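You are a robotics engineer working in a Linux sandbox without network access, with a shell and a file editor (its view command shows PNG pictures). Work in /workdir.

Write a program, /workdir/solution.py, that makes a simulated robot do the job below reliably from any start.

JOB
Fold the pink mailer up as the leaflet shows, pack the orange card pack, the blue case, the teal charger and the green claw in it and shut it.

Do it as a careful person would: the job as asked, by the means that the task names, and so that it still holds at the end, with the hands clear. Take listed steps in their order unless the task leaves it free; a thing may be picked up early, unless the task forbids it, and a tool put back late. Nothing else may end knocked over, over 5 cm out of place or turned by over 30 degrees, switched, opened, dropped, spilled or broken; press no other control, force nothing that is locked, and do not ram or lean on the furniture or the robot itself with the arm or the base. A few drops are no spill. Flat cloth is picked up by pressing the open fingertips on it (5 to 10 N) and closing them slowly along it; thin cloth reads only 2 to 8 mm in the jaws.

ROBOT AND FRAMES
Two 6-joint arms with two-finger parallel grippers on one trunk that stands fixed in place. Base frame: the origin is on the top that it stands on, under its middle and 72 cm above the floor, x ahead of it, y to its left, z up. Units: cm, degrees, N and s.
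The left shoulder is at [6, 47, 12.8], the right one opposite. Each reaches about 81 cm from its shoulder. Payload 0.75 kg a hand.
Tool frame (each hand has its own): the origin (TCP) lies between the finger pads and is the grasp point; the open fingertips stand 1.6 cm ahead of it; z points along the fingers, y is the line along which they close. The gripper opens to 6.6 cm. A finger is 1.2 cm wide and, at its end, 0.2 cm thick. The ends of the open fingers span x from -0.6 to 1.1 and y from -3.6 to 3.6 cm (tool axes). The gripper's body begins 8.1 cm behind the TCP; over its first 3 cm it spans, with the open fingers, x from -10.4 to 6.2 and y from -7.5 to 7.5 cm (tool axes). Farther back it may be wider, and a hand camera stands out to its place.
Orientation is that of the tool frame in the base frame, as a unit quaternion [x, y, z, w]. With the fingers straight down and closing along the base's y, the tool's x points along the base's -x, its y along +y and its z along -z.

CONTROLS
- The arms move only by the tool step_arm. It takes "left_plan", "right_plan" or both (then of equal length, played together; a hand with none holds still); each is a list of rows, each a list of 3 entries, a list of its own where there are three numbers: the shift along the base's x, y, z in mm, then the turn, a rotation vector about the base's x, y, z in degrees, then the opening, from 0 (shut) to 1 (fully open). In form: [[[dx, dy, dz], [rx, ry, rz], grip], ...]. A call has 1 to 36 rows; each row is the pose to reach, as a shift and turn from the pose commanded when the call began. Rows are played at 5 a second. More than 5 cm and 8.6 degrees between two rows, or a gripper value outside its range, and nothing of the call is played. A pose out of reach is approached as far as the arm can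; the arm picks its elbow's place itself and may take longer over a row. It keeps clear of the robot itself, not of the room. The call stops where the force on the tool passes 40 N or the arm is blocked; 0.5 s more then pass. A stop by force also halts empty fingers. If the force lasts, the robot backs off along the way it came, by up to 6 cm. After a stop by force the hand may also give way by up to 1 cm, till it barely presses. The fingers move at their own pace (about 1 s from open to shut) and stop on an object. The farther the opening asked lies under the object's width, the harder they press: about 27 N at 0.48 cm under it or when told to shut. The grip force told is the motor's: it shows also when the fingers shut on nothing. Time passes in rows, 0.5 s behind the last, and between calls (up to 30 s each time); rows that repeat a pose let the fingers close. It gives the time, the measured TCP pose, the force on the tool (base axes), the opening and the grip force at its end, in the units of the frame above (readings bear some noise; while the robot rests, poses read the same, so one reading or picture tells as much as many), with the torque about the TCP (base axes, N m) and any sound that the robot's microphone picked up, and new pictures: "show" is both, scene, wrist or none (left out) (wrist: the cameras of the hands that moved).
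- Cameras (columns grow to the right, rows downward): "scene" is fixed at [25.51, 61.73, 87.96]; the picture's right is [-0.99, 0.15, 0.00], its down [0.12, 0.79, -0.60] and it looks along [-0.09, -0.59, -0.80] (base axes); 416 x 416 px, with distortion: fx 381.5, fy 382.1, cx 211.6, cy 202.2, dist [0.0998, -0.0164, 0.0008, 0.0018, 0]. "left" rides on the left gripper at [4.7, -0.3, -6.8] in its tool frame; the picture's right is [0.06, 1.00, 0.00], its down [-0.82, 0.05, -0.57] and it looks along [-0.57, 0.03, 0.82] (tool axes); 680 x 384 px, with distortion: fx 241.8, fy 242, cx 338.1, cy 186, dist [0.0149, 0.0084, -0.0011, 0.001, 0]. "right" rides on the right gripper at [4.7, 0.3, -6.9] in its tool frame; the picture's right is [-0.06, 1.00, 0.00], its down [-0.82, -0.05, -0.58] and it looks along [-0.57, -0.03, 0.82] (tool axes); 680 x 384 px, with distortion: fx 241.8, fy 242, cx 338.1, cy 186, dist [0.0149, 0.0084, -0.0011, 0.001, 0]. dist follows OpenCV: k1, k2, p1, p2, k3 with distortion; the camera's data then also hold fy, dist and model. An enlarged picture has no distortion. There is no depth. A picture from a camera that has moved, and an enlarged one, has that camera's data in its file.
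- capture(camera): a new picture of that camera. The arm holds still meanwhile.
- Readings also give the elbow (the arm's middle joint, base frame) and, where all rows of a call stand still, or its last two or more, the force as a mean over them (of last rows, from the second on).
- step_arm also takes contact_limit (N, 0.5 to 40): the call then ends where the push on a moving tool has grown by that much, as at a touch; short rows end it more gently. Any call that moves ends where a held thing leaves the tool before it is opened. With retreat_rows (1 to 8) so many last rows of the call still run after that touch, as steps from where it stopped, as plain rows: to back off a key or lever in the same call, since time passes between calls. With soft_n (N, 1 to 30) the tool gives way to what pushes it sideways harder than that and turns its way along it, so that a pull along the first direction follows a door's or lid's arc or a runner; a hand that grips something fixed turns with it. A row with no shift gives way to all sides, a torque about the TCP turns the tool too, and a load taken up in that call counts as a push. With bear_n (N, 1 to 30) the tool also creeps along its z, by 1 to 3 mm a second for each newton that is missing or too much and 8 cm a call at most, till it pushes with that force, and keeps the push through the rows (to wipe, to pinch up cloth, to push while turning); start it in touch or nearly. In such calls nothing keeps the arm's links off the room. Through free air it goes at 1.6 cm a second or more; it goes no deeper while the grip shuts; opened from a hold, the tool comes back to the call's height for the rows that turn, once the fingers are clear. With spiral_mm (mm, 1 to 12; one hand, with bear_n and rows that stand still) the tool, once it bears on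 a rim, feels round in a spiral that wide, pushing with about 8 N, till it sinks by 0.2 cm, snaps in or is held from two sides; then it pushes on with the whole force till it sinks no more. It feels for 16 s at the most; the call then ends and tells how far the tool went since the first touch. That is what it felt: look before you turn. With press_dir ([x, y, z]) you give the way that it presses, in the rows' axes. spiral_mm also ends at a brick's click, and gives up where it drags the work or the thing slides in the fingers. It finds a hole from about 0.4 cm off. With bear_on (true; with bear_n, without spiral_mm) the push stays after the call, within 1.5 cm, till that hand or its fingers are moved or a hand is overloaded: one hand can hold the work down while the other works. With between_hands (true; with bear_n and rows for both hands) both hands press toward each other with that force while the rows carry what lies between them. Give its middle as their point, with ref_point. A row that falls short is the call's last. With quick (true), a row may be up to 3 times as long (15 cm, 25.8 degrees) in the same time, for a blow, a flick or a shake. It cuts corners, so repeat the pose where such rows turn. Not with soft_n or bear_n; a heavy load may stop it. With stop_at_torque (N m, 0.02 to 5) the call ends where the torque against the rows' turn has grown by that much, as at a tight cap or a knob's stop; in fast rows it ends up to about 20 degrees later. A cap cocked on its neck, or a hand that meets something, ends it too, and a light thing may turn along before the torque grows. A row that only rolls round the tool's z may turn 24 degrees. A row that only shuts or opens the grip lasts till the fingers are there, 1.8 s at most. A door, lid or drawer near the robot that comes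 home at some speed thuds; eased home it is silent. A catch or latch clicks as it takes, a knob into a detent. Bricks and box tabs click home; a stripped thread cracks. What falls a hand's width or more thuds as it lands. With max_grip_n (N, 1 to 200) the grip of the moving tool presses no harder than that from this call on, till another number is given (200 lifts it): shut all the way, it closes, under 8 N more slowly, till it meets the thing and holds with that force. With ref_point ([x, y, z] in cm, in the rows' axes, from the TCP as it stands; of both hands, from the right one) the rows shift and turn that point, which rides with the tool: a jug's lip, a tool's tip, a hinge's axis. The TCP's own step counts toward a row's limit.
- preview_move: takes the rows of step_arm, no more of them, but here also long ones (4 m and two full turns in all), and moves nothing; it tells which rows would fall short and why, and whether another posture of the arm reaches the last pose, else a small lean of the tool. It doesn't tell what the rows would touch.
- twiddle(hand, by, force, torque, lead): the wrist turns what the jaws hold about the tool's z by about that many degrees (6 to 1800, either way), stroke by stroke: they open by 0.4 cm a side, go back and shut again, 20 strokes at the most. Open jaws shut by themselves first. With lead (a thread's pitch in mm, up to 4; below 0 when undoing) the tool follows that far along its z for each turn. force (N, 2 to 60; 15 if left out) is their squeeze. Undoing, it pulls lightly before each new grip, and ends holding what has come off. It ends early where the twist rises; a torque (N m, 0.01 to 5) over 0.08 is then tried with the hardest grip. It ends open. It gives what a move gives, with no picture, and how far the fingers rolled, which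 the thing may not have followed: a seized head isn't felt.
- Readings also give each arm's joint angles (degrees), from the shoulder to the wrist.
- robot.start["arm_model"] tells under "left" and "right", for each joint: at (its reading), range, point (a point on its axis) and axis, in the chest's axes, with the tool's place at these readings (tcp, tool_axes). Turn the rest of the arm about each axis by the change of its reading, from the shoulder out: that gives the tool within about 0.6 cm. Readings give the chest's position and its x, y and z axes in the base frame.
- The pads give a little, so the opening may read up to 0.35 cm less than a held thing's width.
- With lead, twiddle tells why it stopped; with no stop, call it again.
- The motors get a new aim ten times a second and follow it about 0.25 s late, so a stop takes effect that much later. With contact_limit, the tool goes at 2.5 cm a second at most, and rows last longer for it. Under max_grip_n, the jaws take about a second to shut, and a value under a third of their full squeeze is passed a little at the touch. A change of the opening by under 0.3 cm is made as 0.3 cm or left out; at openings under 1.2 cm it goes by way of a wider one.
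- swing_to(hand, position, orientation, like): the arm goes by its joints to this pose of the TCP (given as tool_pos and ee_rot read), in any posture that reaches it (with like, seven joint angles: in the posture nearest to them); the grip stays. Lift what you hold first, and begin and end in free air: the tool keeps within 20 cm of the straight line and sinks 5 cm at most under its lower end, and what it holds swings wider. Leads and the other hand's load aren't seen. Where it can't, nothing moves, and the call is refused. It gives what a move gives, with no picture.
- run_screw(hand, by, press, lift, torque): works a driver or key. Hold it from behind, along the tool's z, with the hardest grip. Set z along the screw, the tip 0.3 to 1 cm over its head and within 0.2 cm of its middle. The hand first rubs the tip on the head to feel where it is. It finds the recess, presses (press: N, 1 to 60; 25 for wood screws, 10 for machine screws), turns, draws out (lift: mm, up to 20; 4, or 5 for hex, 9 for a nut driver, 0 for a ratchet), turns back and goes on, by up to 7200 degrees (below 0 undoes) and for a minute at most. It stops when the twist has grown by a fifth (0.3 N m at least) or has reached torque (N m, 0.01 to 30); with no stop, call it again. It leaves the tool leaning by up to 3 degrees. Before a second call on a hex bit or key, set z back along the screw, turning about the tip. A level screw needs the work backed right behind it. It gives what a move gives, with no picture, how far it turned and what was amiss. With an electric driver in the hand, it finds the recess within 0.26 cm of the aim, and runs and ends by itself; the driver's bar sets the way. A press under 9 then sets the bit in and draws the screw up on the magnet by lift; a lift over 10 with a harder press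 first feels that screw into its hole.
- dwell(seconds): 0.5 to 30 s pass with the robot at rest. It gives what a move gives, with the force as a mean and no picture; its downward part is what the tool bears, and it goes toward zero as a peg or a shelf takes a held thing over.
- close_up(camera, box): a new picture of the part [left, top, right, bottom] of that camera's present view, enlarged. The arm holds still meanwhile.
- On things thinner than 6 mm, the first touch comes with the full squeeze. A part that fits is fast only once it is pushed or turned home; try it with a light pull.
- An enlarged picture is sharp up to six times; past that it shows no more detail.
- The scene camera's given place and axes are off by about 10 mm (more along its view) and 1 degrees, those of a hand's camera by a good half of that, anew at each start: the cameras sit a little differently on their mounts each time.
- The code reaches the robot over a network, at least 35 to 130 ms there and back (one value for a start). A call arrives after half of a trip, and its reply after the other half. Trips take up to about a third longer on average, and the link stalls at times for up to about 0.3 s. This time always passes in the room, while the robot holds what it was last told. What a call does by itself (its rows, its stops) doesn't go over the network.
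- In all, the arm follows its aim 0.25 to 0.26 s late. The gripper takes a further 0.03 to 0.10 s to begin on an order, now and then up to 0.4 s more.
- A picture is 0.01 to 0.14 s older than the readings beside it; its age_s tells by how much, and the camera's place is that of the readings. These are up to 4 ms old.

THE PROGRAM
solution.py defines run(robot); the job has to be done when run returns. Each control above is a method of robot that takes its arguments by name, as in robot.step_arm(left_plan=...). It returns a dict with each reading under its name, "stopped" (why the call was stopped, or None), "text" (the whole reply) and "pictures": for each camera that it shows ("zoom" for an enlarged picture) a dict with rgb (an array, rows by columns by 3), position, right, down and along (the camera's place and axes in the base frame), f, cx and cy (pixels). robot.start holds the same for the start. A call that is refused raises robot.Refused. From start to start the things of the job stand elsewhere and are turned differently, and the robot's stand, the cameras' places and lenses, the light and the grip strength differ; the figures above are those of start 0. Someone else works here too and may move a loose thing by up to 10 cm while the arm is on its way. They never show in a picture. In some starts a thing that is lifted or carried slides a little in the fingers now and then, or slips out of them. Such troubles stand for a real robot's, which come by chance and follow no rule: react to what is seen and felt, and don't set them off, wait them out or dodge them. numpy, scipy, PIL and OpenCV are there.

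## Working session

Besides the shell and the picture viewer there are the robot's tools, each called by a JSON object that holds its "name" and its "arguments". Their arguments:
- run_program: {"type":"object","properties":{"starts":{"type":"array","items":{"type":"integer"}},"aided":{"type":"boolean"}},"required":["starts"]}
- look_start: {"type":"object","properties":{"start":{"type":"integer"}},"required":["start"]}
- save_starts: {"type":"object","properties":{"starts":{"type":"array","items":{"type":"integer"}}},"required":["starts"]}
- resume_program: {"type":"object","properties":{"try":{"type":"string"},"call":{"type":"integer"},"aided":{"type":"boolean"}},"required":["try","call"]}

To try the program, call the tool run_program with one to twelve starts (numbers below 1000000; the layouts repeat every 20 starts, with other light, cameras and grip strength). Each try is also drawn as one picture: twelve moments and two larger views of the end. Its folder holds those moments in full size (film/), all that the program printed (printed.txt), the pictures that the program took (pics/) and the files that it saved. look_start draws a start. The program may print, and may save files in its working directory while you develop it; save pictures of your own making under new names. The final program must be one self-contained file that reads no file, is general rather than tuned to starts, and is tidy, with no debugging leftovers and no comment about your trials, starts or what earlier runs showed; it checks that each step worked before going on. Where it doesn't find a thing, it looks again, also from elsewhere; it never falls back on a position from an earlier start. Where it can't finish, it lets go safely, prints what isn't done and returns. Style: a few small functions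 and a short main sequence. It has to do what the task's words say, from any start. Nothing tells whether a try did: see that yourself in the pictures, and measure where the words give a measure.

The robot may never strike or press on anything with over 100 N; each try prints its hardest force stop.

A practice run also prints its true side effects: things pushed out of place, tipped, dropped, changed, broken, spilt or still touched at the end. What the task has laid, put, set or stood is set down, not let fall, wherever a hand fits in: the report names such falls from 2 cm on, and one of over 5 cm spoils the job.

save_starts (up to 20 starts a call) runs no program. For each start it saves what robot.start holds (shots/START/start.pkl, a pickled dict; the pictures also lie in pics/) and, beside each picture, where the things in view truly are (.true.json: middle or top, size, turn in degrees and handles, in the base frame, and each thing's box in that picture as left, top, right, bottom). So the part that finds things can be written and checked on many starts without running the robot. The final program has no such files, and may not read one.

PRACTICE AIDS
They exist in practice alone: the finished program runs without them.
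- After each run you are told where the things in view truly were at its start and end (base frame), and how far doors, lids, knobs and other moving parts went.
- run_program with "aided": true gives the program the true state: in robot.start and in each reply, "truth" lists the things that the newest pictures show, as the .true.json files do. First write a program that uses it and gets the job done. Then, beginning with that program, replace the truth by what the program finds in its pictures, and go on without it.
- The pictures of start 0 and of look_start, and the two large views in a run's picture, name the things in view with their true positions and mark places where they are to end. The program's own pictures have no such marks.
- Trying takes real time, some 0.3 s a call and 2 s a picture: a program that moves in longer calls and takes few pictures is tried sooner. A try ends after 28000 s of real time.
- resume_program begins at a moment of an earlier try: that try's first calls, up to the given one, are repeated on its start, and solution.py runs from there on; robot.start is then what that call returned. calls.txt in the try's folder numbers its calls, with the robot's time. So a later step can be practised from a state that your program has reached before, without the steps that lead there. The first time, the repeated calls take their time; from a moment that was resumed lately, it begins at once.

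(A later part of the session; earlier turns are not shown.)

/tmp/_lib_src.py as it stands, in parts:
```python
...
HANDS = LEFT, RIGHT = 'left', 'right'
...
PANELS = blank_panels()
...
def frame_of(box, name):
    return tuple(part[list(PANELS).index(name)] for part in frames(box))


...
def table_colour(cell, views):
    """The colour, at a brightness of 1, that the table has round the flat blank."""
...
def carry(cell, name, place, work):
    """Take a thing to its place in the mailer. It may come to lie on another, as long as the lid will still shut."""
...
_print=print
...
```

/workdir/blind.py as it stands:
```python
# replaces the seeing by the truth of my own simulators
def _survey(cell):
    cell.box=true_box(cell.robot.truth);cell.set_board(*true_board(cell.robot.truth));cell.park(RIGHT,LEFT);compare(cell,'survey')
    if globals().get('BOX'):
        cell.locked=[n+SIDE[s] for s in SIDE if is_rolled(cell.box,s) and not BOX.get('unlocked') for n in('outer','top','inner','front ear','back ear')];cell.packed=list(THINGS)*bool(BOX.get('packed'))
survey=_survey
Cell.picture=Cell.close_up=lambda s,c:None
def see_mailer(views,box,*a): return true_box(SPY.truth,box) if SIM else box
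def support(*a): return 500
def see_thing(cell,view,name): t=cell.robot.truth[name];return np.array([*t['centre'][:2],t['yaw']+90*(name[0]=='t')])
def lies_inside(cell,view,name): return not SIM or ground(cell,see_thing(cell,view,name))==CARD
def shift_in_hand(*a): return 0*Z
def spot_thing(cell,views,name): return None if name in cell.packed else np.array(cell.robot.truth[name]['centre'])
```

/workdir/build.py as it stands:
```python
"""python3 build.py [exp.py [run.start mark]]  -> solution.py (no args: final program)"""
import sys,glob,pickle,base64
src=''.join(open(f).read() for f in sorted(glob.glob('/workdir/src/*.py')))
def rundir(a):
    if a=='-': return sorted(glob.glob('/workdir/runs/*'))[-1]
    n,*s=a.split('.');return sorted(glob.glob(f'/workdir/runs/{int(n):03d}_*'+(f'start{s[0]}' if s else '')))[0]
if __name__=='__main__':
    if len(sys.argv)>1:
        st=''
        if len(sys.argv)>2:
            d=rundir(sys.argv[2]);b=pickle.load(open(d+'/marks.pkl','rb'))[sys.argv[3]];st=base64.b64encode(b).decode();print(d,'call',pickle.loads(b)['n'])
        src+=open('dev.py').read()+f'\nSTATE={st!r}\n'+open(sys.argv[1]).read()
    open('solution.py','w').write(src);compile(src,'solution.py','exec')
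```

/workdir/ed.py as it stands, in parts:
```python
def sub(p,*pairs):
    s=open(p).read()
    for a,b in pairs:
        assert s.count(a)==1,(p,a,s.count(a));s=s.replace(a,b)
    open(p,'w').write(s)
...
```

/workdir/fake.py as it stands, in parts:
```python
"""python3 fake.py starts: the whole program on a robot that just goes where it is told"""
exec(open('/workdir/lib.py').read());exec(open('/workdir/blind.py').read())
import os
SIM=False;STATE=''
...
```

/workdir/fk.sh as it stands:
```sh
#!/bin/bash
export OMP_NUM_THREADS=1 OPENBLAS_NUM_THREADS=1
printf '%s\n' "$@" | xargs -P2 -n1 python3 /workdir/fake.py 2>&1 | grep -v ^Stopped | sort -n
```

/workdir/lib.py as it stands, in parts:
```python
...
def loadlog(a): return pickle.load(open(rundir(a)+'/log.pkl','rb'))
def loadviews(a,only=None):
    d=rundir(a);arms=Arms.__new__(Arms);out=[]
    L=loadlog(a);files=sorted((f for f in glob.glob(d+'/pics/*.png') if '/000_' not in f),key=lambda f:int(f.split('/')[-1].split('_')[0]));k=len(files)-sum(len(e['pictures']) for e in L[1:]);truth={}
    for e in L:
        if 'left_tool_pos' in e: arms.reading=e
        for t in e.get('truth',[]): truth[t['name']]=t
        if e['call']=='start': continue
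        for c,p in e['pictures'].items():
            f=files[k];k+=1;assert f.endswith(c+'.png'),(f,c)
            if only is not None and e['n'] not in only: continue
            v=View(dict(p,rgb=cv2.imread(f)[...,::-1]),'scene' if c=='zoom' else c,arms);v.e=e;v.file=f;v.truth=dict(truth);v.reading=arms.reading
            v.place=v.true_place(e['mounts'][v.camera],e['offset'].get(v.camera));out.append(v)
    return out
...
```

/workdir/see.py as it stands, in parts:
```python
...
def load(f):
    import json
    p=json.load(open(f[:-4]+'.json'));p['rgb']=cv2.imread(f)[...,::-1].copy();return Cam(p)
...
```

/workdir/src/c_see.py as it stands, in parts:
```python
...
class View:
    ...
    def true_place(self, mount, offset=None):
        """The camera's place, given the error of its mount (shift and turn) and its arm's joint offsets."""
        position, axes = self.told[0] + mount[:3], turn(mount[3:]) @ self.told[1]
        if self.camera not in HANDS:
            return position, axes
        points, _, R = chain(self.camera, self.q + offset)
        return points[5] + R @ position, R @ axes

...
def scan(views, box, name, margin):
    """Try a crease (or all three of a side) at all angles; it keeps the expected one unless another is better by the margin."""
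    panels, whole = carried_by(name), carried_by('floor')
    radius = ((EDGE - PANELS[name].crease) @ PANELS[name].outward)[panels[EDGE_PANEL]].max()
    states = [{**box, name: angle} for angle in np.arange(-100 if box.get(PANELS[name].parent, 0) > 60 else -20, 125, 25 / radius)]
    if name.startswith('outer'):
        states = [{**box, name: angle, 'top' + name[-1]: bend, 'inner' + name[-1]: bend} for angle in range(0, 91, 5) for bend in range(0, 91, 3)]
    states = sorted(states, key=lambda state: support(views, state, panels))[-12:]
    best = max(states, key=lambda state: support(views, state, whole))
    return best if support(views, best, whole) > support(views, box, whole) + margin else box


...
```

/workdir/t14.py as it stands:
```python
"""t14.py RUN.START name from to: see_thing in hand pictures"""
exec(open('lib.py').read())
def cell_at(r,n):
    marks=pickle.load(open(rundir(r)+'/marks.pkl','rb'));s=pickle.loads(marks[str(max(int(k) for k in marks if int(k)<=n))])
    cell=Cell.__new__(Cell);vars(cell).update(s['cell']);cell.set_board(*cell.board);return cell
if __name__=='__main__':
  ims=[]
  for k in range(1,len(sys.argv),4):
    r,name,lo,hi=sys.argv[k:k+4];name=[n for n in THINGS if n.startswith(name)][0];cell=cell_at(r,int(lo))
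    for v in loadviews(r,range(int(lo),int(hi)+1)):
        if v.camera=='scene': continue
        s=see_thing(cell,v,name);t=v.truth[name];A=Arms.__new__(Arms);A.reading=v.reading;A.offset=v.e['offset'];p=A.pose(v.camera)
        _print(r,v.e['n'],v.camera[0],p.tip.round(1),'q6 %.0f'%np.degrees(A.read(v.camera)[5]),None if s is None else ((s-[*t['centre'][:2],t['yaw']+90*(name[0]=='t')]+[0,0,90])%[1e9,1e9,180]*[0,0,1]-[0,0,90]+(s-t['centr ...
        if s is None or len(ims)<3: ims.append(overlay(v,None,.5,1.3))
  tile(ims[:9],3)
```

```bash
cd /workdir; python3 - <<'E'
from ed import *
sub('blind.py',("def lies_inside(cell,view,name): return not SIM or ground","CARRIED=[]\n@wrap\ndef carry(old,cell,name,*a):\n    h=old(cell,name,*a);CARRIED.append(name);return h\ndef lies_inside(cell,view,name): return name in CARRIED if not SIM else ground"))
sub('src/c_see.py',("np.arange(-100 if box.get(PANELS[name].parent, 0) > 60 else -20,","np.arange(-100 if frame_of(box, PANELS[name].parent)[0][2, 2] < .5 else -20,"))
sub('lib.py',("def loadviews(a,only=None):","def loadviews(a,only=None,white={}):"),("'scene' if c=='zoom' else c,arms);","'scene' if c=='zoom' else c,arms,white.get(c,1));"))
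sub('t14.py',("    for v in loadviews(r,range(int(lo),int(hi)+1)):","    c0=cell_at(r,min(map(int,pickle.load(open(rundir(r)+'/marks.pkl','rb')))));n0=min(map(int,pickle.load(open(rundir(r)+'/marks.pkl','rb'))));V=loadviews(r,range(n0+1));off=loadlog(r)[n0+2]['offset']\n    for v in V: v.place=v.true_place(c0.mounts[v.camera],off.get(v.camera))\n    c0.box.setdefault('tipped',0);white={h:table_colour(c0,[v for v in V if v.camera==h]) for h in HANDS};_print(white)\n    for v in loadviews(r,range(int(lo),int(hi)+1),white):"))
E
(./fk.sh 7 > /tmp/fk1.txt 2>&1 &) ; python3 t14.py 43.46 b 489 500 43.59 b 681 703; sleep 60; cat /tmp/fk1.txt
```

```text
{'left': array([0.98, 1.  , 1.02], dtype=float32), 'right': array([1.  , 1.02, 0.98], dtype=float32)}
43.46 489 r [ 31.8 -47.2  23.5] q6 1 None [41.7, 11.8]
43.46 491 l [34.9 17.4 19.3] q6 3 [ 0.2  0.1 -0.2] [41.7, 11.8]
43.46 493 l [42.9 12.6 10.1] q6 -75 [ 0.1 -0.1  1.8] [41.7, 11.8]
43.46 495 l [42.1 11.9  3.4] q6 -76 [-0.   0.1 -0.8] [41.7, 11.8]
43.46 498 l [43.5 13.8 10.1] q6 -77 [0.1 0.  1.4] [41.7, 11.8]
43.46 500 l [42.2 11.8  3.4] q6 -78 [0.  0.  1.1] [41.7, 11.8]
{'left': array([0.91, 1.02, 1.08], dtype=float32), 'right': array([1.07, 0.99, 0.94], dtype=float32)}
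43.59 681 r [ 14.4 -22.2  23.9] q6 -2 None [19.2, 16.2]
43.59 684 l [21.3 17.5  9.8] q6 -87 [0.3 0.1 0.1] [19.2, 16.2]
43.59 694 l [23.1  0.1 23.8] q6 45 None [19.2, 16.2]
43.59 695 r [ 14.4 -22.6  23.7] q6 -1 None [19.2, 16.2]
43.59 698 l [23.9 25.2 19.2] q6 62 [ 0.3 -0.   0.5] [19.2, 16.2]
43.59 700 l [21.4 17.7  9.8] q6 -86 [ 0.2 -0.1  1.6] [19.2, 16.2]
43.59 702 l [19.8 16.6  3.3] q6 -84 [ 0.  -0.1  0.1] [19.2, 16.2]
```

```bash
cd /workdir; sleep 30; cat /tmp/fk1.txt; ./fk.sh 2 5 9 11 13 19
```

```text
7 (24 -21 74) fr:r0.4 fr:r0.2 be+:l0.1 be+:l0.0 be-:[26 -3 134]r0.0 be-:r0.0 ba:[14 -13 244]r0.3 fe-:l0.4 fe+:[32 -13 124][32 -13 124]l0.0 laso: i-:[20 -9 134]r0.0[28 -9 114]r0.2 laso: i+:[18 -17 74]l0.0[12 -11 64]l0.3 ocpr:[20 1 124]l0.0 bcl:l0.0 mra:l0.0 tce:[16 -1 94]l0.0{r 39 13 tilt40}l0.0 mra:l0.0 gcr:l0.0{r 41 11 tilt40}l0.0 w+:[22 -11 64]l0.3 w-:[20 7 124]r0.4 tu:[32 -13 44]r0.2 li:r0.1 | 463 calls 1384 s, cpu 71
2 (19 -8 117) fr:[21 -10 147]~-2.1l0.1 fr:l0.2 be-:r0.1 be-:[21 -8 147]r0.0 be+:[23 0 197]r0.1 be+:r0.0 ba:[21 -4 227]r0.1 fe-:[21 -8 237]l0.0 fe+:[25 -18 97]l0.0 laso: i-:[15 -18 227]l0.0[21 -12 227]l0.1l0.4[23 -4 257]l0.0 laso: i+:[19 -2 297]r0.0[15 -6 417]l0.2 ocpr:[21 2 477]l0.0 bcl:l0.0 mra:l0.0 tce:l0.0 mra:l0.0 gcr:l0.0 w+:[21 -8 417]l0.3 w-:[17 0 597][17 0 597]l0.8 tu:[15 -16 677][23 -20 717]r0.5 li:r0.3 | 530 calls 1573 s, cpu 83
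5 (18 -19 64) fr:r0.4 fr:r0.4 be+:l0.2 be+:[18 -23 64]l0.0 be-:[24 -9 134]r0.1 be-:r0.0 ba:[12 -15 234][13 -17 234]r2.0 fe-:l0.9 fe+:[23 -15 474][23 -15 474]l0.0 laso: i+:[19 -25 434]l0.1[25 -15 474]l1.4 laso: i-:[21 -7 474]r0.0r0.3 ocpr:[19 1 494]l0.0 bcl:l0.0 mra:l0.0 tce:[17 -1 474]l0.0{r 36 9 tilt32}l0.0 mra:l0.0 gcr:l0.0{r 36 9 tilt32}l0.0 w+:[17 -9 414]l0.4 w-:[17 5 494]r0.8 tu:[29 -17 404]r0.2 li:r0.0 | 483 calls 1473 s, cpu 74
9 (14 -24 58) fr:[16 -22 78]r0.2 fr:r0.7 be+:[18 -24 68]l0.1 be+:l0.1 be-:[24 -12 128]r0.1 be-:r0.0 ba:[12 -16 238]r1.4 fe-:l0.3 fe+:[28 -14 128]~0.3l0.0 laso: i-:[14 -12 128]r0.1[26 -12 118]r1.3 laso: i+:[10 -16 68]l0.0[10 -12 68]l0.4 ocpr:[18 2 128]l0.0 bcl:l0.0 mra:l0.0 tce:[16 -2 108]l0.0{r 36 10 tilt32}l0.0 mra:l0.0 gcr:l0.0{r 38 8 tilt32}l0.0 w+:[18 -10 58]l0.4 w-:[18 4 128]r0.9 tu:[30 -18 38]r0.2 li:r0.0 | 472 calls 1447 s, cpu 74
11 (22 -18 71) fr:r0.2 fr:r0.2 be+:l0.1 be+:l0.0 be-:[26 -4 131]r0.0 be-:r0.0 ba:[14 -12 251]r0.9 fe-:l0.6 fe+:[32 -14 121]l0.0 laso: i-:[22 -6 141]r0.0[28 -10 111]r0.2 laso: i+:[22 -20 81]l0.0[10 -10 61]l0.3 ocpr:[20 2 111]l0.0 bcl:l0.0 mra:l0.0 tce:l0.0{r 40 13 tilt40}l0.0 mra:l0.0 gcr:l0.1{r 42 11 tilt40}l0.0 w+:[18 -12 61]l0.3 w-:[16 6 131]r0.3 tu:[32 -14 51]r0.2 li:r0.0 | 459 calls 1405 s, cpu 71
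13 (24 -19 50) fr:[22 -19 50]r0.2 fr:r0.2 be+:l0.0 be+:[22 -23 50]l0.0 be-:[20 -19 20]r0.1 be-:r0.0 ba:[16 -13 -110]r0.2 fe-:l0.6 fe+:[28 -15 -240]l0.0 laso: i-:[18 -23 -120]l0.0[28 -11 -250]r0.4 laso: i+:[22 -19 -280]l0.0[14 -11 -280]l0.4 ocpr:[20 1 -230]l0.0 bcl:l0.0 mra:l0.0 tce:[18 -1 -260]l0.0{r 39 14 tilt40}l0.0 mra:l0.0 gcr:l0.0{r 41 12 tilt40}l0.0 w+:[18 -11 -300]l0.4 w-:[18 7 -230]r0.5 tu:[32 -13 -310]r0.2 li:r0.0 | 480 calls 1432 s, cpu 78
19 (13 -28 59) fr:[15 -18 129]r0.6 fr:[11 -18 105]l0.9 be+:[21 -25 50]l0.0 be+:[17 -11 150]r0.2 be-:r0.2 be-:[23 -13 150]r0.0 ba:<no place on the table ><no place on the table ><no place on the table >[39 -3 230]r0.9 fe+:r0.3 fe-:[17 -11 130]r0.0 laso: i-:[11 -25 260]l0.5[25 -17 220]l0.4 laso: i+:[13 -11 190]r0.4[43 1 230][23 -9 327]r1.7r0.6[23 -17 357]r0.2r0.6[19 -15 477]l0.5 ocpr:[17 -11 587]l0.1 bcl:[19 -9 507]l0.0 mra:l0.3 tce:l0.6 mra:l0.0 gcr:l0.2 w+:[11 -17 417]l1.0 w-:<no place on the table >[19 -21 267]l0.5 tu:[31 -15 407]r0.2 li:r0.0 | 654 calls 1964 s, cpu 94
```

```bash
cd /workdir; diff src_v3/f_fold.py src/f_fold.py | head -70; cat dbg.py
```

```text
5c5
< END = {name: float((panel.outline @ panel.outward[:2]).max()) for name, panel in PANELS.items()}
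---
> END = {name: END_X if 'inner' in name else float((panel.outline @ panel.outward[:2]).max()) for name, panel in PANELS.items()}
79c79
<                        for ahead, down, inward in ((.5, 4, 0), (0, 3, 5), (-depth, 1, force), (-depth, 1, force), (-depth, 1, force))])
---
>                        for ahead, down, inward in ((.5, 4, 0), (-.15, 4, 4), (-depth, 4, force), (-depth, 1, force), (-depth, 1, force))])
116,117c116,117
< def pulling_up(box, side, angle, leans, force=0):
<     """Paths on which a hand takes a back ear and turns the back wall up by it, bearing down with this force."""
---
> def pulling_up(box, side, leans, force):
>     """Paths on which a hand takes a back ear and stands the back wall up by it, bearing down with this force."""
122c122
<             return pinch(shape, 'back ear' + SIDE[side], (14 * side, 9.8), side * (angle - lean), flip)
---
>             return pinch(shape, 'back ear' + SIDE[side], (14 * side, 9.8), side * (90 - lean), flip)
124c124
<         paths.append(grip(box['back']) + [grip(wall)[-1]._replace(force=-force * Z, step=SLOW) for wall in np.linspace(box['back'], angle, 6)])
---
>         paths.append(grip(box['back']) + [grip(wall)[-1]._replace(force=-force * Z, step=SLOW) for wall in np.linspace(box['back'], 90, 6)])
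130,131c130,131
<     for path in pulling_up(box, 1, 82, (25, 40, 55)) + pulling_up(box, -1, 82, (25, 40, 55)):
<         half = path[-3]
---
>     for path in pulling_up(box, 1, (25, 40, 55, 68), 5) + pulling_up(box, -1, (25, 40, 55, 68), 5):
>         half = path[-4]._replace(force=0 * Z)
133c133
<     return Work(paths, presses((-6, -1), (6, -1)), [{name: angle} for angle in range(10, 81, 14)], {name: 36})
---
>     return Work(paths, presses((-6, -1), (6, -1)), [{name: angle} for angle in range(10, 91, 16)], {name: HALF_UP})
141c141
<     return pulling_up(box, side, 90, (15, 28, 40), 10)
---
>     return pulling_up(box, side, (15, 28, 40), 10)
exec(open('/workdir/fake.py').read().split("if __name__")[0])
def restore(st,n):
    marks=pickle.load(open(f'/workdir/sim/f{st}/marks.pkl','rb'));k=max((int(k) for k in marks if int(k)<=n));s=pickle.loads(marks[str(k)])
    spy=Spy(Fake(st),s['n']);spy.state=s;spy.notes=[];spy.op='';globals()['SPY']=spy
    return Cell(spy)
def why(cell,way):
    holds=[bearing_down(hold, 5) for hold in holding_front(cell.box, (-3, 3), cell.box['front'] + 3)]
    _print(way[:6].round(1))
    for hand in HANDS:
        R = turn(way[:, 2:] * Z)
        tips = np.array([R @ hold[-1].tip for hold in holds]) + way * [1, 1, 0]
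        q = joints_for(hand, tips, np.array([R @ hold[-1].R for hold in holds]))
        balls = arm_balls(hand, q, 0)
        local = np.concatenate([(balls[..., :3] - way[:, None] * [1, 1, 0]) @ R, balls[..., 3:]], -1)[:, :, 8:]
        a=leeway(q)[:,:3].min(1);b=distance(balls, cell.furniture).min(-1)[:,:3].min(1);c=distance(local, raised(shaped(cell.box))).min(-1)[:,:3].min(1)
        _print(hand,tips[0,0],'\n',a.round(),'\n',b.round(1),'\n',c.round(1))
def map_of(cell,extra=(),out='/workdir/v/a.png'):
    im=np.full((500,700,3),255,'u1');P=lambda p:(int(350-p[1]*5),int(370-p[0]*5))
    g=table_grid((-26,-70),(74,70),.4)
    for p in g[abs(cell.inland(g))<.2]: cv2.circle(im,P(p),0,(0,0,0))
    for b in np.vstack([cell.furniture[cell.furniture[:,2]<9],*BASES.values()]): cv2.circle(im,P(b),int(b[3]*5),(120,120,120),1)
    for bx,c in zip([cell.box,*extra],[(200,0,200),(0,160,0),(200,0,0),(0,0,200)]):
        for b in box_balls(bx): cv2.circle(im,P(b),1+int(b[2]>1),c,-1)
    cv2.imwrite(out,im)
def explain(cell,work):
    global arms_room
    old=arms_room;seen=[]
    def spy(cell,place,worker,*a):
        r=list(old(cell,place,worker,*a));seen.append((min(r),worker[0],place.round(),np.round(r,1)));return r
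    arms_room=spy
    try: p=choose(cell,work,.4);_print('plan',p.cost,p.way[-1])
    except Failed as f: _print(f)
    arms_room=old;_print(len(seen))
    for s in sorted(seen,key=lambda s:-s[0])[:6]: _print(*s[1:])
```

```bash
cd /workdir; python3 build.py e0.py; rm -rf src_v4; cp -r src src_v4; (nohup ./fk.sh 0 1 3 4 6 8 10 12 14 15 16 17 18 > /tmp/fk2.txt 2>&1 &)
```

```text
(no output)
```

{"name": "run_program", "arguments": {"starts": [60,61,62,63,64,65,68,69,71,74,76,78], "aided": true}}

```text
start 60: the program ran to its end; ended at 1819 s after 747 calls; force stops 2, the hardest at 40 N; side effects: none; picture: runs/044_start60/film.png
truly, at the start (base frame, cm): pink mailer middle [19.2, -2.0, 0.2], turned 53.0 degrees; orange card pack middle [7.5, 32.5, 1.6], turned 94.0 degrees; pink mailer inside top [18.9, -1.8, 0.3], turned 53.0 degrees; blue case middle [16.1, 32.9, 1.6], turned 84.0 degrees; teal charger middle [30.9, 32.7, 1.7], turned 170.0 degrees; green claw middle [23.5, 32.0, 2.4], turned 98.0 degrees; small work board middle [19.0, 32.5, 0.3], turned 90.0 degrees; pink mailer left front ear middle [18.7, -18.6, 0.2], turned to -0.0 degrees (shut 90.0, open 0.0); pink mailer right inner wall middle [31.9, 14.6, 0.2], turned to 0.0 degrees (shut 90.0, open 0.0)
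truly, at the end (base frame, cm): small work board middle [19.0, 32.5, 0.3], turned 90.0 degrees; pink mailer right front ear middle [24.3, 14.0, 3.2], turned to 89.6 degrees (shut 90.0, open 0.0); pink mailer right wall top middle [21.4, 11.7, 6.4], turned to 92.3 degrees (shut 90.0, open 0.0); pink mailer right outer wall middle [21.2, 12.0, 3.3], turned to 89.6 degrees (shut 90.0, open 0.0); pink mailer right lid wing middle [21.9, 11.1, 3.9], turned to 89.7 degrees (shut 90.0, open 0.0); pink mailer right inner wall middle [21.6, 11.4, 3.3], turned to 87.0 degrees (shut 90.0, open 0.0)
truly, parts that move: pink mailer left front ear turns from 90 (shut) to 0 (open) degrees: -0 at the start, -39.7 to 150 on the way, 89.6 at the end; pink mailer right inner wall turns from 90 (shut) to 0 (open) degrees: 0 at the start, 0 to 108.2 on the way, 87 at the end; pink mailer right back ear turns from 90 (shut) to 0 (open) degrees: 0 at the start, 0 to 151.1 on the way, 89.6 at the end; pink mailer right lid wing turns from 90 (shut) to 0 (open) degrees: 0 at the start, 0 to 152.9 on the way, 89.7 at the end; pink mailer right wall top turns from 90 (shut) to 0 (open) degrees: 0 at the start, -0.1 to 92.6 on the way, 92.3 at the end; pink mailer right outer wall turns from 90 (shut) to 0 (open) degrees: 0 at the start, 0 to 89.9 on the way, 89.6 at the end; pink mailer right front ear turns from 90 (shut) to 0 (open) degrees: -0 at the start, -39.7 to 154 on the way, 89.6 at the end; pink mailer front wall turns from 90 (shut) to 0 (open) degrees: 0 at the start, 0 to 149.9 on the way, 89.2 at the end

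start 61: the program ran to its end; ended at 1498 s after 594 calls; force stops 3, the hardest at 43 N; side effects: none; picture: runs/044_start61/film.png
truly, at the start (base frame, cm): pink mailer middle [21.5, -15.3, 0.2], turned 46.0 degrees; orange card pack middle [35.4, 17.7, 1.6], turned 49.0 degrees; pink mailer inside top [21.2, -15.0, 0.3], turned 46.0 degrees; blue case middle [41.7, 11.8, 1.6], turned 39.0 degrees; teal charger middle [52.0, 1.3, 1.7], turned 125.0 degrees; green claw middle [46.3, 6.0, 2.4], turned 53.0 degrees; small work board middle [43.5, 9.5, 0.3], turned 45.0 degrees; pink mailer right inner wall middle [36.1, -0.3, 0.2], turned to 0.0 degrees (shut 90.0, open 0.0); pink mailer right wall top middle [33.7, -2.7, 0.2], turned to 0.0 degrees (shut 90.0, open 0.0); pink mailer right back ear middle [23.9, 1.1, 0.2], turned to 0.0 degrees (shut 90.0, open 0.0); pink mailer right outer wall middle [31.2, -5.2, 0.2], turned to 0.0 degrees (shut 90.0, open 0.0); pink mailer right front ear middle [37.8, -12.4, 0.2], turned to -0.0 degrees (shut 90.0, open 0.0); pink mailer front wall middle [28.5, -22.1, 0.2], turned to 0.0 degrees (shut 90.0, open 0.0); pink mailer right lid wing middle [15.8, 7.1, 0.2], turned to 0.0 degrees (shut 90.0, open 0.0); pink mailer back wall middle [14.4, -8.4, 0.2], turned to -0.0 degrees (shut 90.0, open 0.0); pink mailer left front ear middle [19.0, -31.7, 0.2], turned to -0.0 degrees (shut 90.0, open 0.0)
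truly, at the end (base frame, cm): pink mailer middle [28.8, -14.5, 0.2], turned -115.0 degrees; orange card pack middle [35.4, 17.7, 1.6], turned 49.0 degrees; pink mailer inside top [29.1, -14.6, 0.3], turned -115.0 degrees; blue case middle [41.7, 11.8, 1.6], turned 39.0 degrees; teal charger middle [52.0, 1.3, 1.7], turned 125.0 degrees; green claw middle [46.3, 6.0, 2.4], turned 53.0 degrees; pink mailer right lid wing middle [38.5, -32.3, 8.7], turned to 0.4 degrees (shut 90.0, open 0.0); pink mailer right back ear middle [30.3, -26.8, 4.4], turned to 89.6 degrees (shut 90.0, open 0.0); pink mailer tuck flap middle [50.2, -24.5, 14.1], turned to -0.0 degrees (shut 90.0, open 0.0); pink mailer right inner wall middle [19.9, -33.4, 0.2], turned to 0.6 degrees (shut 90.0, open 0.0); pink mailer right wall top middle [21.4, -30.3, 0.2], turned to 0.5 degrees (shut 90.0, open 0.0); pink mailer lid middle [43.5, -21.4, 8.6], turned to -8.5 degrees (shut 90.0, open 0.0); pink mailer right outer wall middle [22.9, -27.2, 0.2], turned to 0.1 degrees (shut 90.0, open 0.0); pink mailer right front ear middle [20.7, -22.4, 3.5], turned to 88.3 degrees (shut 90.0, open 0.0); pink mailer back wall middle [36.8, -18.2, 2.4], turned to 45.5 degrees (shut 90.0, open 0.0); pink mailer front wall middle [22.4, -11.5, 3.3], turned to 83.4 degrees (shut 90.0, open 0.0)
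truly, parts that move: pink mailer right inner wall turns from 90 (shut) to 0 (open) degrees: 0 at the start, 0 to 1.2 on the way, 0.6 at the end; pink mailer right wall top turns from 90 (shut) to 0 (open) degrees: 0 at the start, -0.1 to 1.1 on the way, 0.5 at the end; pink mailer right back ear turns from 90 (shut) to 0 (open) degrees: 0 at the start, 0 to 151.1 on the way, 89.6 at the end; pink mailer right outer wall turns from 90 (shut) to 0 (open) degrees: 0 at the start, -0.2 to 1.8 on the way, 0.1 at the end; pink mailer right front ear turns from 90 (shut) to 0 (open) degrees: -0 at the start, -42 to 154.3 on the way, 88.3 at the end; pink mailer front wall turns from 90 (shut) to 0 (open) degrees: 0 at the start, 0 to 150.3 on the way, 83.4 at the end; pink mailer right lid wing turns from 90 (shut) to 0 (open) degrees: 0 at the start, -1.5 to 0.5 on the way, 0.4 at the end; pink mailer back wall turns from 90 (shut) to 0 (open) degrees: -0 at the start, -0.1 to 91.1 on the way, 45.5 at the end
Stopped: locking a side did not work. Not done: fold the mailer, pack the orange card pack, pack the blue case, pack the teal charger, pack the green claw, shut the mailer.

start 62: the program ran to its end; ended at 1372 s after 569 calls; force stops 1, the hardest at 54 N; side effects: none; picture: runs/044_start62/film.png
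truly, at the start (base frame, cm): pink mailer middle [18.8, -7.7, 0.2], turned 117.0 degrees; orange card pack middle [2.5, 27.5, 1.6], turned 94.0 degrees; pink mailer inside top [18.4, -7.9, 0.3], turned 117.0 degrees; blue case middle [11.1, 27.9, 1.6], turned 84.0 degrees; teal charger middle [25.9, 27.7, 1.7], turned 170.0 degrees; green claw middle [18.5, 27.0, 2.4], turned 98.0 degrees; pink mailer left inner wall middle [28.2, -26.4, 0.2], turned to 0.0 degrees (shut 90.0, open 0.0); pink mailer left wall top middle [26.7, -23.3, 0.2], turned to 0.0 degrees (shut 90.0, open 0.0); small work board middle [14.0, 27.5, 0.3], turned 90.0 degrees; pink mailer left outer wall middle [25.1, -20.2, 0.2], turned to 0.0 degrees (shut 90.0, open 0.0); pink mailer left front ear middle [33.5, -15.4, 0.2], turned to -0.0 degrees (shut 90.0, open 0.0); pink mailer left back ear middle [16.2, -24.1, 0.2], turned to 0.0 degrees (shut 90.0, open 0.0); pink mailer right front ear middle [21.3, 8.7, 0.2], turned to -0.0 degrees (shut 90.0, open 0.0); pink mailer left lid wing middle [6.7, -27.4, 0.2], turned to 0.0 degrees (shut 90.0, open 0.0)
truly, at the end (base frame, cm): pink mailer middle [29.2, -7.3, 0.2], turned 100.0 degrees; orange card pack middle [2.5, 27.5, 1.6], turned 94.0 degrees; pink mailer inside top [28.8, -7.3, 0.3], turned 100.0 degrees; blue case middle [11.1, 27.9, 1.6], turned 84.0 degrees; teal charger middle [25.9, 27.7, 1.7], turned 170.0 degrees; green claw middle [18.5, 27.0, 2.4], turned 98.0 degrees; pink mailer left wall top middle [31.8, -22.1, 5.2], turned to 29.8 degrees (shut 90.0, open 0.0); pink mailer left inner wall middle [31.3, -19.4, 7.0], turned to 74.0 degrees (shut 90.0, open 0.0); pink mailer left lid wing middle [15.7, -21.8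, 9.4], turned to 0.9 degrees (shut 90.0, open 0.0); pink mailer left outer wall middle [31.4, -20.0, 2.5], turned to 48.9 degrees (shut 90.0, open 0.0); pink mailer left back ear middle [24.6, -18.7, 4.4], turned to 89.5 degrees (shut 90.0, open 0.0); small work board middle [14.0, 27.5, 0.3], turned 90.0 degrees; pink mailer left front ear middle [34.7, -17.0, 3.3], turned to 88.3 degrees (shut 90.0, open 0.0); pink mailer right inner wall middle [25.6, 13.3, 0.3], turned to 0.0 degrees (shut 90.0, open 0.0); pink mailer lid middle [13.7, -9.9, 9.2], turned to -5.2 degrees (shut 90.0, open 0.0); pink mailer tuck flap middle [7.0, -11.1, 15.5], turned to 0.3 degrees (shut 90.0, open 0.0)
truly, parts that move: pink mailer left inner wall turns from 90 (shut) to 0 (open) degrees: 0 at the start, 0 to 144.7 on the way, 74 at the end; pink mailer left wall top turns from 90 (shut) to 0 (open) degrees: 0 at the start, -2.8 to 61.5 on the way, 29.8 at the end; pink mailer left outer wall turns from 90 (shut) to 0 (open) degrees: 0 at the start, 0 to 90.5 on the way, 48.9 at the end; pink mailer left front ear turns from 90 (shut) to 0 (open) degrees: -0 at the start, -35.7 to 150.3 on the way, 88.3 at the end; pink mailer left back ear turns from 90 (shut) to 0 (open) degrees: 0 at the start, 0 to 151.2 on the way, 89.5 at the end; pink mailer right front ear turns from 90 (shut) to 0 (open) degrees: -0 at the start, -35.7 to 156 on the way, 89.2 at the end; pink mailer left lid wing turns from 90 (shut) to 0 (open) degrees: 0 at the start, -1.3 to 1.2 on the way, 0.9 at the end; pink mailer back wall turns from 90 (shut) to 0 (open) degrees: -0 at the start, -0 to 91.1 on the way, 47.8 at the end
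Stopped: locking a side did not work. Not done: fold the mailer, pack the orange card pack, pack the blue case, pack the teal charger, pack the green claw, shut the mailer.

start 63: the program ran to its end; ended at 1100 s after 494 calls; force stops 1, the hardest at 40 N; side effects: none; picture: runs/044_start63/film.png
truly, at the start (base frame, cm): pink mailer middle [18.5, -7.8, 0.2], turned 113.0 degrees; orange card pack middle [2.5, 27.5, 1.6], turned 94.0 degrees; pink mailer inside top [18.2, -7.9, 0.3], turned 113.0 degrees; blue case middle [11.1, 27.9, 1.6], turned 84.0 degrees; teal charger middle [25.9, 27.7, 1.7], turned 170.0 degrees; green claw middle [18.5, 27.0, 2.4], turned 98.0 degrees; pink mailer left inner wall middle [26.7, -27.0, 0.2], turned to 0.0 degrees (shut 90.0, open 0.0); pink mailer left wall top middle [25.4, -23.8, 0.2], turned to 0.0 degrees (shut 90.0, open 0.0); small work board middle [14.0, 27.5, 0.3], turned 90.0 degrees; pink mailer left outer wall middle [24.0, -20.6, 0.2], turned to 0.0 degrees (shut 90.0, open 0.0); pink mailer left front ear middle [32.7, -16.4, 0.2], turned to -0.0 degrees (shut 90.0, open 0.0); pink mailer left back ear middle [14.9, -24.0, 0.2], turned to 0.0 degrees (shut 90.0, open 0.0); pink mailer right front ear middle [22.2, 8.4, 0.2], turned to -0.0 degrees (shut 90.0, open 0.0); pink mailer right inner wall middle [10.4, 11.5, 0.2], turned to 0.0 degrees (shut 90.0, open 0.0); pink mailer right wall top middle [11.7, 8.3, 0.2], turned to 0.0 degrees (shut 90.0, open 0.0); pink mailer left lid wing middle [5.2, -26.5, 0.2], turned to 0.0 degrees (shut 90.0, open 0.0)
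truly, at the end (base frame, cm): pink mailer middle [29.4, -14.2, 0.2], turned 102.0 degrees; orange card pack middle [2.5, 27.5, 1.6], turned 94.0 degrees; pink mailer inside top [29.0, -14.3, 0.3], turned 102.0 degrees; blue case middle [11.1, 27.9, 1.6], turned 84.0 degrees; teal charger middle [25.9, 27.7, 1.7], turned 170.0 degrees; green claw middle [18.5, 27.0, 2.4], turned 98.0 degrees; pink mailer left wall top middle [32.4, -28.7, 5.4], turned to 28.6 degrees (shut 90.0, open 0.0); pink mailer left inner wall middle [31.9, -26.3, 7.5], turned to 66.2 degrees (shut 90.0, open 0.0); pink mailer left lid wing middle [15.5, -29.4, 8.4], turned to -0.6 degrees (shut 90.0, open 0.0); pink mailer left back ear middle [24.6, -26.2, 4.4], turned to 84.8 degrees (shut 90.0, open 0.0); pink mailer left outer wall middle [32.0, -26.8, 2.6], turned to 51.4 degrees (shut 90.0, open 0.0); pink mailer left front ear middle [35.2, -23.8, 3.3], turned to 89.4 degrees (shut 90.0, open 0.0); small work board middle [14.0, 27.5, 0.3], turned 90.0 degrees; pink mailer lid middle [13.2, -17.5, 8.3], turned to -1.3 degrees (shut 90.0, open 0.0); pink mailer tuck flap middle [6.1, -19.0, 14.1], turned to -0.5 degrees (shut 90.0, open 0.0); pink mailer back wall middle [20.5, -16.0, 2.2], turned to 40.1 degrees (shut 90.0, open 0.0)
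truly, parts that move: pink mailer left inner wall turns from 90 (shut) to 0 (open) degrees: 0 at the start, 0 to 133.2 on the way, 66.2 at the end; pink mailer left wall top turns from 90 (shut) to 0 (open) degrees: 0 at the start, -1.7 to 61.7 on the way, 28.6 at the end; pink mailer left outer wall turns from 90 (shut) to 0 (open) degrees: 0 at the start, 0 to 90.5 on the way, 51.4 at the end; pink mailer left front ear turns from 90 (shut) to 0 (open) degrees: -0 at the start, -32.4 to 151.9 on the way, 89.4 at the end; pink mailer left back ear turns from 90 (shut) to 0 (open) degrees: 0 at the start, 0 to 151 on the way, 84.8 at the end; pink mailer right front ear turns from 90 (shut) to 0 (open) degrees: -0 at the start, -32.4 to 152 on the way, 89.9 at the end; pink mailer right inner wall turns from 90 (shut) to 0 (open) degrees: 0 at the start, 0 to 1.2 on the way, 1.1 at the end; pink mailer right wall top turns from 90 (shut) to 0 (open) degrees: 0 at the start, -0.1 to 2.3 on the way, 1.1 at the end
Stopped: locking a side did not work. Not done: fold the mailer, pack the orange card pack, pack the blue case, pack the teal charger, pack the green claw, shut the mailer.

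start 64: the program ran to its end; ended at 807 s after 413 calls; force stops 0; side effects: none; picture: runs/044_start64/film.png
truly, at the start (base frame, cm): pink mailer middle [17.2, -26.0, 0.2], turned 48.0 degrees; orange card pack middle [31.8, 14.1, 1.6], turned 49.0 degrees; blue case middle [38.2, 8.3, 1.6], turned 39.0 degrees; teal charger middle [48.5, -2.2, 1.7], turned 125.0 degrees; green claw middle [42.8, 2.5, 2.4], turned 53.0 degrees; small work board middle [40.0, 6.0, 0.3], turned 45.0 degrees; pink mailer right front ear middle [33.5, -22.5, 0.2], turned to -0.0 degrees (shut 90.0, open 0.0); pink mailer right inner wall middle [31.3, -10.5, 0.2], turned to 0.0 degrees (shut 90.0, open 0.0); pink mailer right wall top middle [29.0, -13.1, 0.2], turned to 0.0 degrees (shut 90.0, open 0.0); pink mailer right outer wall middle [26.6, -15.6, 0.2], turned to 0.0 degrees (shut 90.0, open 0.0); pink mailer front wall middle [24.5, -32.6, 0.2], turned to 0.0 degrees (shut 90.0, open 0.0); pink mailer right back ear middle [19.1, -9.5, 0.2], turned to 0.0 degrees (shut 90.0, open 0.0); pink mailer right lid wing middle [10.8, -3.9, 0.2], turned to 0.0 degrees (shut 90.0, open 0.0); pink mailer back wall middle [10.0, -19.4, 0.2], turned to -0.0 degrees (shut 90.0, open 0.0); pink mailer left outer wall middle [7.8, -36.4, 0.2], turned to 0.0 degrees (shut 90.0, open 0.0); pink mailer lid middle [2.8, -13.0, 0.2], turned to 0.0 degrees (shut 90.0, open 0.0)
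truly, at the end (base frame, cm): pink mailer middle [13.0, -21.8, 0.2], turned -31.0 degrees; orange card pack middle [31.8, 14.1, 1.6], turned 49.0 degrees; pink mailer inside top [13.2, -21.4, 0.3], turned -31.0 degrees; blue case middle [38.2, 8.3, 1.6], turned 39.0 degrees; teal charger middle [48.5, -2.2, 1.7], turned 125.0 degrees; green claw middle [42.8, 2.5, 2.4], turned 53.0 degrees; pink mailer right front ear middle [20.6, -35.1, 3.1], turned to -14.1 degrees (shut 90.0, open 0.0); pink mailer right inner wall middle [31.0, -32.4, 0.2], turned to 0.1 degrees (shut 90.0, open 0.0); pink mailer right wall top middle [28.0, -30.7, 0.2], turned to -0.1 degrees (shut 90.0, open 0.0); pink mailer right outer wall middle [25.0, -28.9, 0.2], turned to 0.0 degrees (shut 90.0, open 0.0); pink mailer right back ear middle [25.6, -21.1, 4.4], turned to 89.7 degrees (shut 90.0, open 0.0); pink mailer right lid wing middle [31.7, -13.8, 8.6], turned to 0.4 degrees (shut 90.0, open 0.0); pink mailer front wall middle [9.5, -27.6, 3.3], turned to 87.5 degrees (shut 90.0, open 0.0); pink mailer back wall middle [17.6, -14.0, 2.2], turned to 40.8 degrees (shut 90.0, open 0.0); pink mailer lid middle [21.3, -7.7, 8.5], turned to -0.2 degrees (shut 90.0, open 0.0)
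truly, parts that move: pink mailer right front ear turns from 90 (shut) to 0 (open) degrees: -0 at the start, -31.7 to 0.2 on the way, -14.1 at the end; pink mailer right inner wall turns from 90 (shut) to 0 (open) degrees: 0 at the start, 0 to 0.2 on the way, 0.1 at the end; pink mailer right wall top turns from 90 (shut) to 0 (open) degrees: 0 at the start, -0.1 to 0 on the way, -0.1 at the end; pink mailer right outer wall turns from 90 (shut) to 0 (open) degrees: 0 at the start, 0 to 0.8 on the way, 0 at the end; pink mailer front wall turns from 90 (shut) to 0 (open) degrees: 0 at the start, 0 to 147.9 on the way, 87.5 at the end; pink mailer right back ear turns from 90 (shut) to 0 (open) degrees: 0 at the start, 0 to 151.6 on the way, 89.7 at the end; pink mailer right lid wing turns from 90 (shut) to 0 (open) degrees: 0 at the start, 0 to 0.5 on the way, 0.4 at the end; pink mailer back wall turns from 90 (shut) to 0 (open) degrees: -0 at the start, -0.1 to 89.7 on the way, 40.8 at the end
Stopped: folding the front ear+ did not work. Not done: fold the mailer, pack the orange card pack, pack the blue case, pack the teal charger, pack the green claw, shut the mailer.

start 65: the program ran to its end; ended at 860 s after 408 calls; force stops 1, the hardest at 40 N; side effects: none; picture: runs/044_start65/film.png
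truly, at the start (base frame, cm): pink mailer middle [17.8, -19.4, 0.2], turned 64.0 degrees; orange card pack middle [32.4, 13.5, 1.6], turned 47.0 degrees; pink mailer inside top [17.5, -19.2, 0.3], turned 64.0 degrees; blue case middle [38.6, 7.4, 1.6], turned 37.0 degrees; teal charger middle [48.5, -3.4, 1.7], turned 123.0 degrees; green claw middle [42.9, 1.5, 2.4], turned 51.0 degrees; small work board middle [40.2, 5.1, 0.3], turned 43.0 degrees; pink mailer right inner wall middle [26.8, -0.5, 0.2], turned to 0.0 degrees (shut 90.0, open 0.0); pink mailer right wall top middle [25.4, -3.6, 0.2], turned to 0.0 degrees (shut 90.0, open 0.0); pink mailer right front ear middle [32.4, -11.4, 0.2], turned to -0.0 degrees (shut 90.0, open 0.0); pink mailer front wall middle [26.7, -23.6, 0.2], turned to 0.0 degrees (shut 90.0, open 0.0); pink mailer right outer wall middle [23.9, -6.8, 0.2], turned to 0.0 degrees (shut 90.0, open 0.0); pink mailer right back ear middle [14.9, -3.1, 0.2], turned to 0.0 degrees (shut 90.0, open 0.0); pink mailer left front ear middle [20.8, -35.7, 0.2], turned to -0.0 degrees (shut 90.0, open 0.0); pink mailer back wall middle [9.0, -15.2, 0.2], turned to -0.0 degrees (shut 90.0, open 0.0); pink mailer left outer wall middle [11.8, -32.0, 0.2], turned to 0.0 degrees (shut 90.0, open 0.0)
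truly, at the end (base frame, cm): pink mailer middle [10.7, -12.6, 0.2], turned -128.0 degrees; orange card pack middle [32.4, 13.5, 1.6], turned 47.0 degrees; pink mailer inside top [11.0, -12.8, 0.3], turned -128.0 degrees; blue case middle [38.6, 7.4, 1.6], turned 37.0 degrees; teal charger middle [48.5, -3.4, 1.7], turned 123.0 degrees; green claw middle [42.9, 1.5, 2.4], turned 51.0 degrees; pink mailer tuck flap middle [29.5, -27.5, 13.8], turned to -0.3 degrees (shut 90.0, open 0.0); pink mailer right lid wing middle [16.4, -32.5, 8.2], turned to 0.4 degrees (shut 90.0, open 0.0); pink mailer lid middle [23.8, -22.9, 8.1], turned to -0.0 degrees (shut 90.0, open 0.0); pink mailer right back ear middle [9.8, -25.3, 4.4], turned to 89.7 degrees (shut 90.0, open 0.0); pink mailer left lid wing middle [31.3, -13.5, 8.2], turned to 0.5 degrees (shut 90.0, open 0.0); pink mailer back wall middle [17.9, -18.2, 2.1], turned to 38.3 degrees (shut 90.0, open 0.0); pink mailer left back ear middle [22.8, -8.8, 4.4], turned to 90.0 degrees (shut 90.0, open 0.0)
truly, parts that move: pink mailer right inner wall turns from 90 (shut) to 0 (open) degrees: 0 at the start, 0 to 0.2 on the way, 0 at the end; pink mailer right wall top turns from 90 (shut) to 0 (open) degrees: 0 at the start, -0.1 to 0 on the way, -0.1 at the end; pink mailer right front ear turns from 90 (shut) to 0 (open) degrees: -0 at the start, -31.5 to -0 on the way, -12.3 at the end; pink mailer front wall turns from 90 (shut) to 0 (open) degrees: 0 at the start, 0 to 147.7 on the way, 85.2 at the end; pink mailer right outer wall turns from 90 (shut) to 0 (open) degrees: 0 at the start, 0 to 0.8 on the way, 0 at the end; pink mailer right back ear turns from 90 (shut) to 0 (open) degrees: 0 at the start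, 0 to 153.7 on the way, 89.7 at the end; pink mailer left front ear turns from 90 (shut) to 0 (open) degrees: -0 at the start, -31.4 to 154.7 on the way, 91.5 at the end; pink mailer back wall turns from 90 (shut) to 0 (open) degrees: -0 at the start, -0.1 to 86.9 on the way, 38.3 at the end
Stopped: folding the front ear+ did not work. Not done: fold the mailer, pack the orange card pack, pack the blue case, pack the teal charger, pack the green claw, shut the mailer.

start 68: the program ran to its end; ended at 1773 s after 759 calls; force stops 1, the hardest at 40 N; side effects: none; picture: runs/044_start68/film.png
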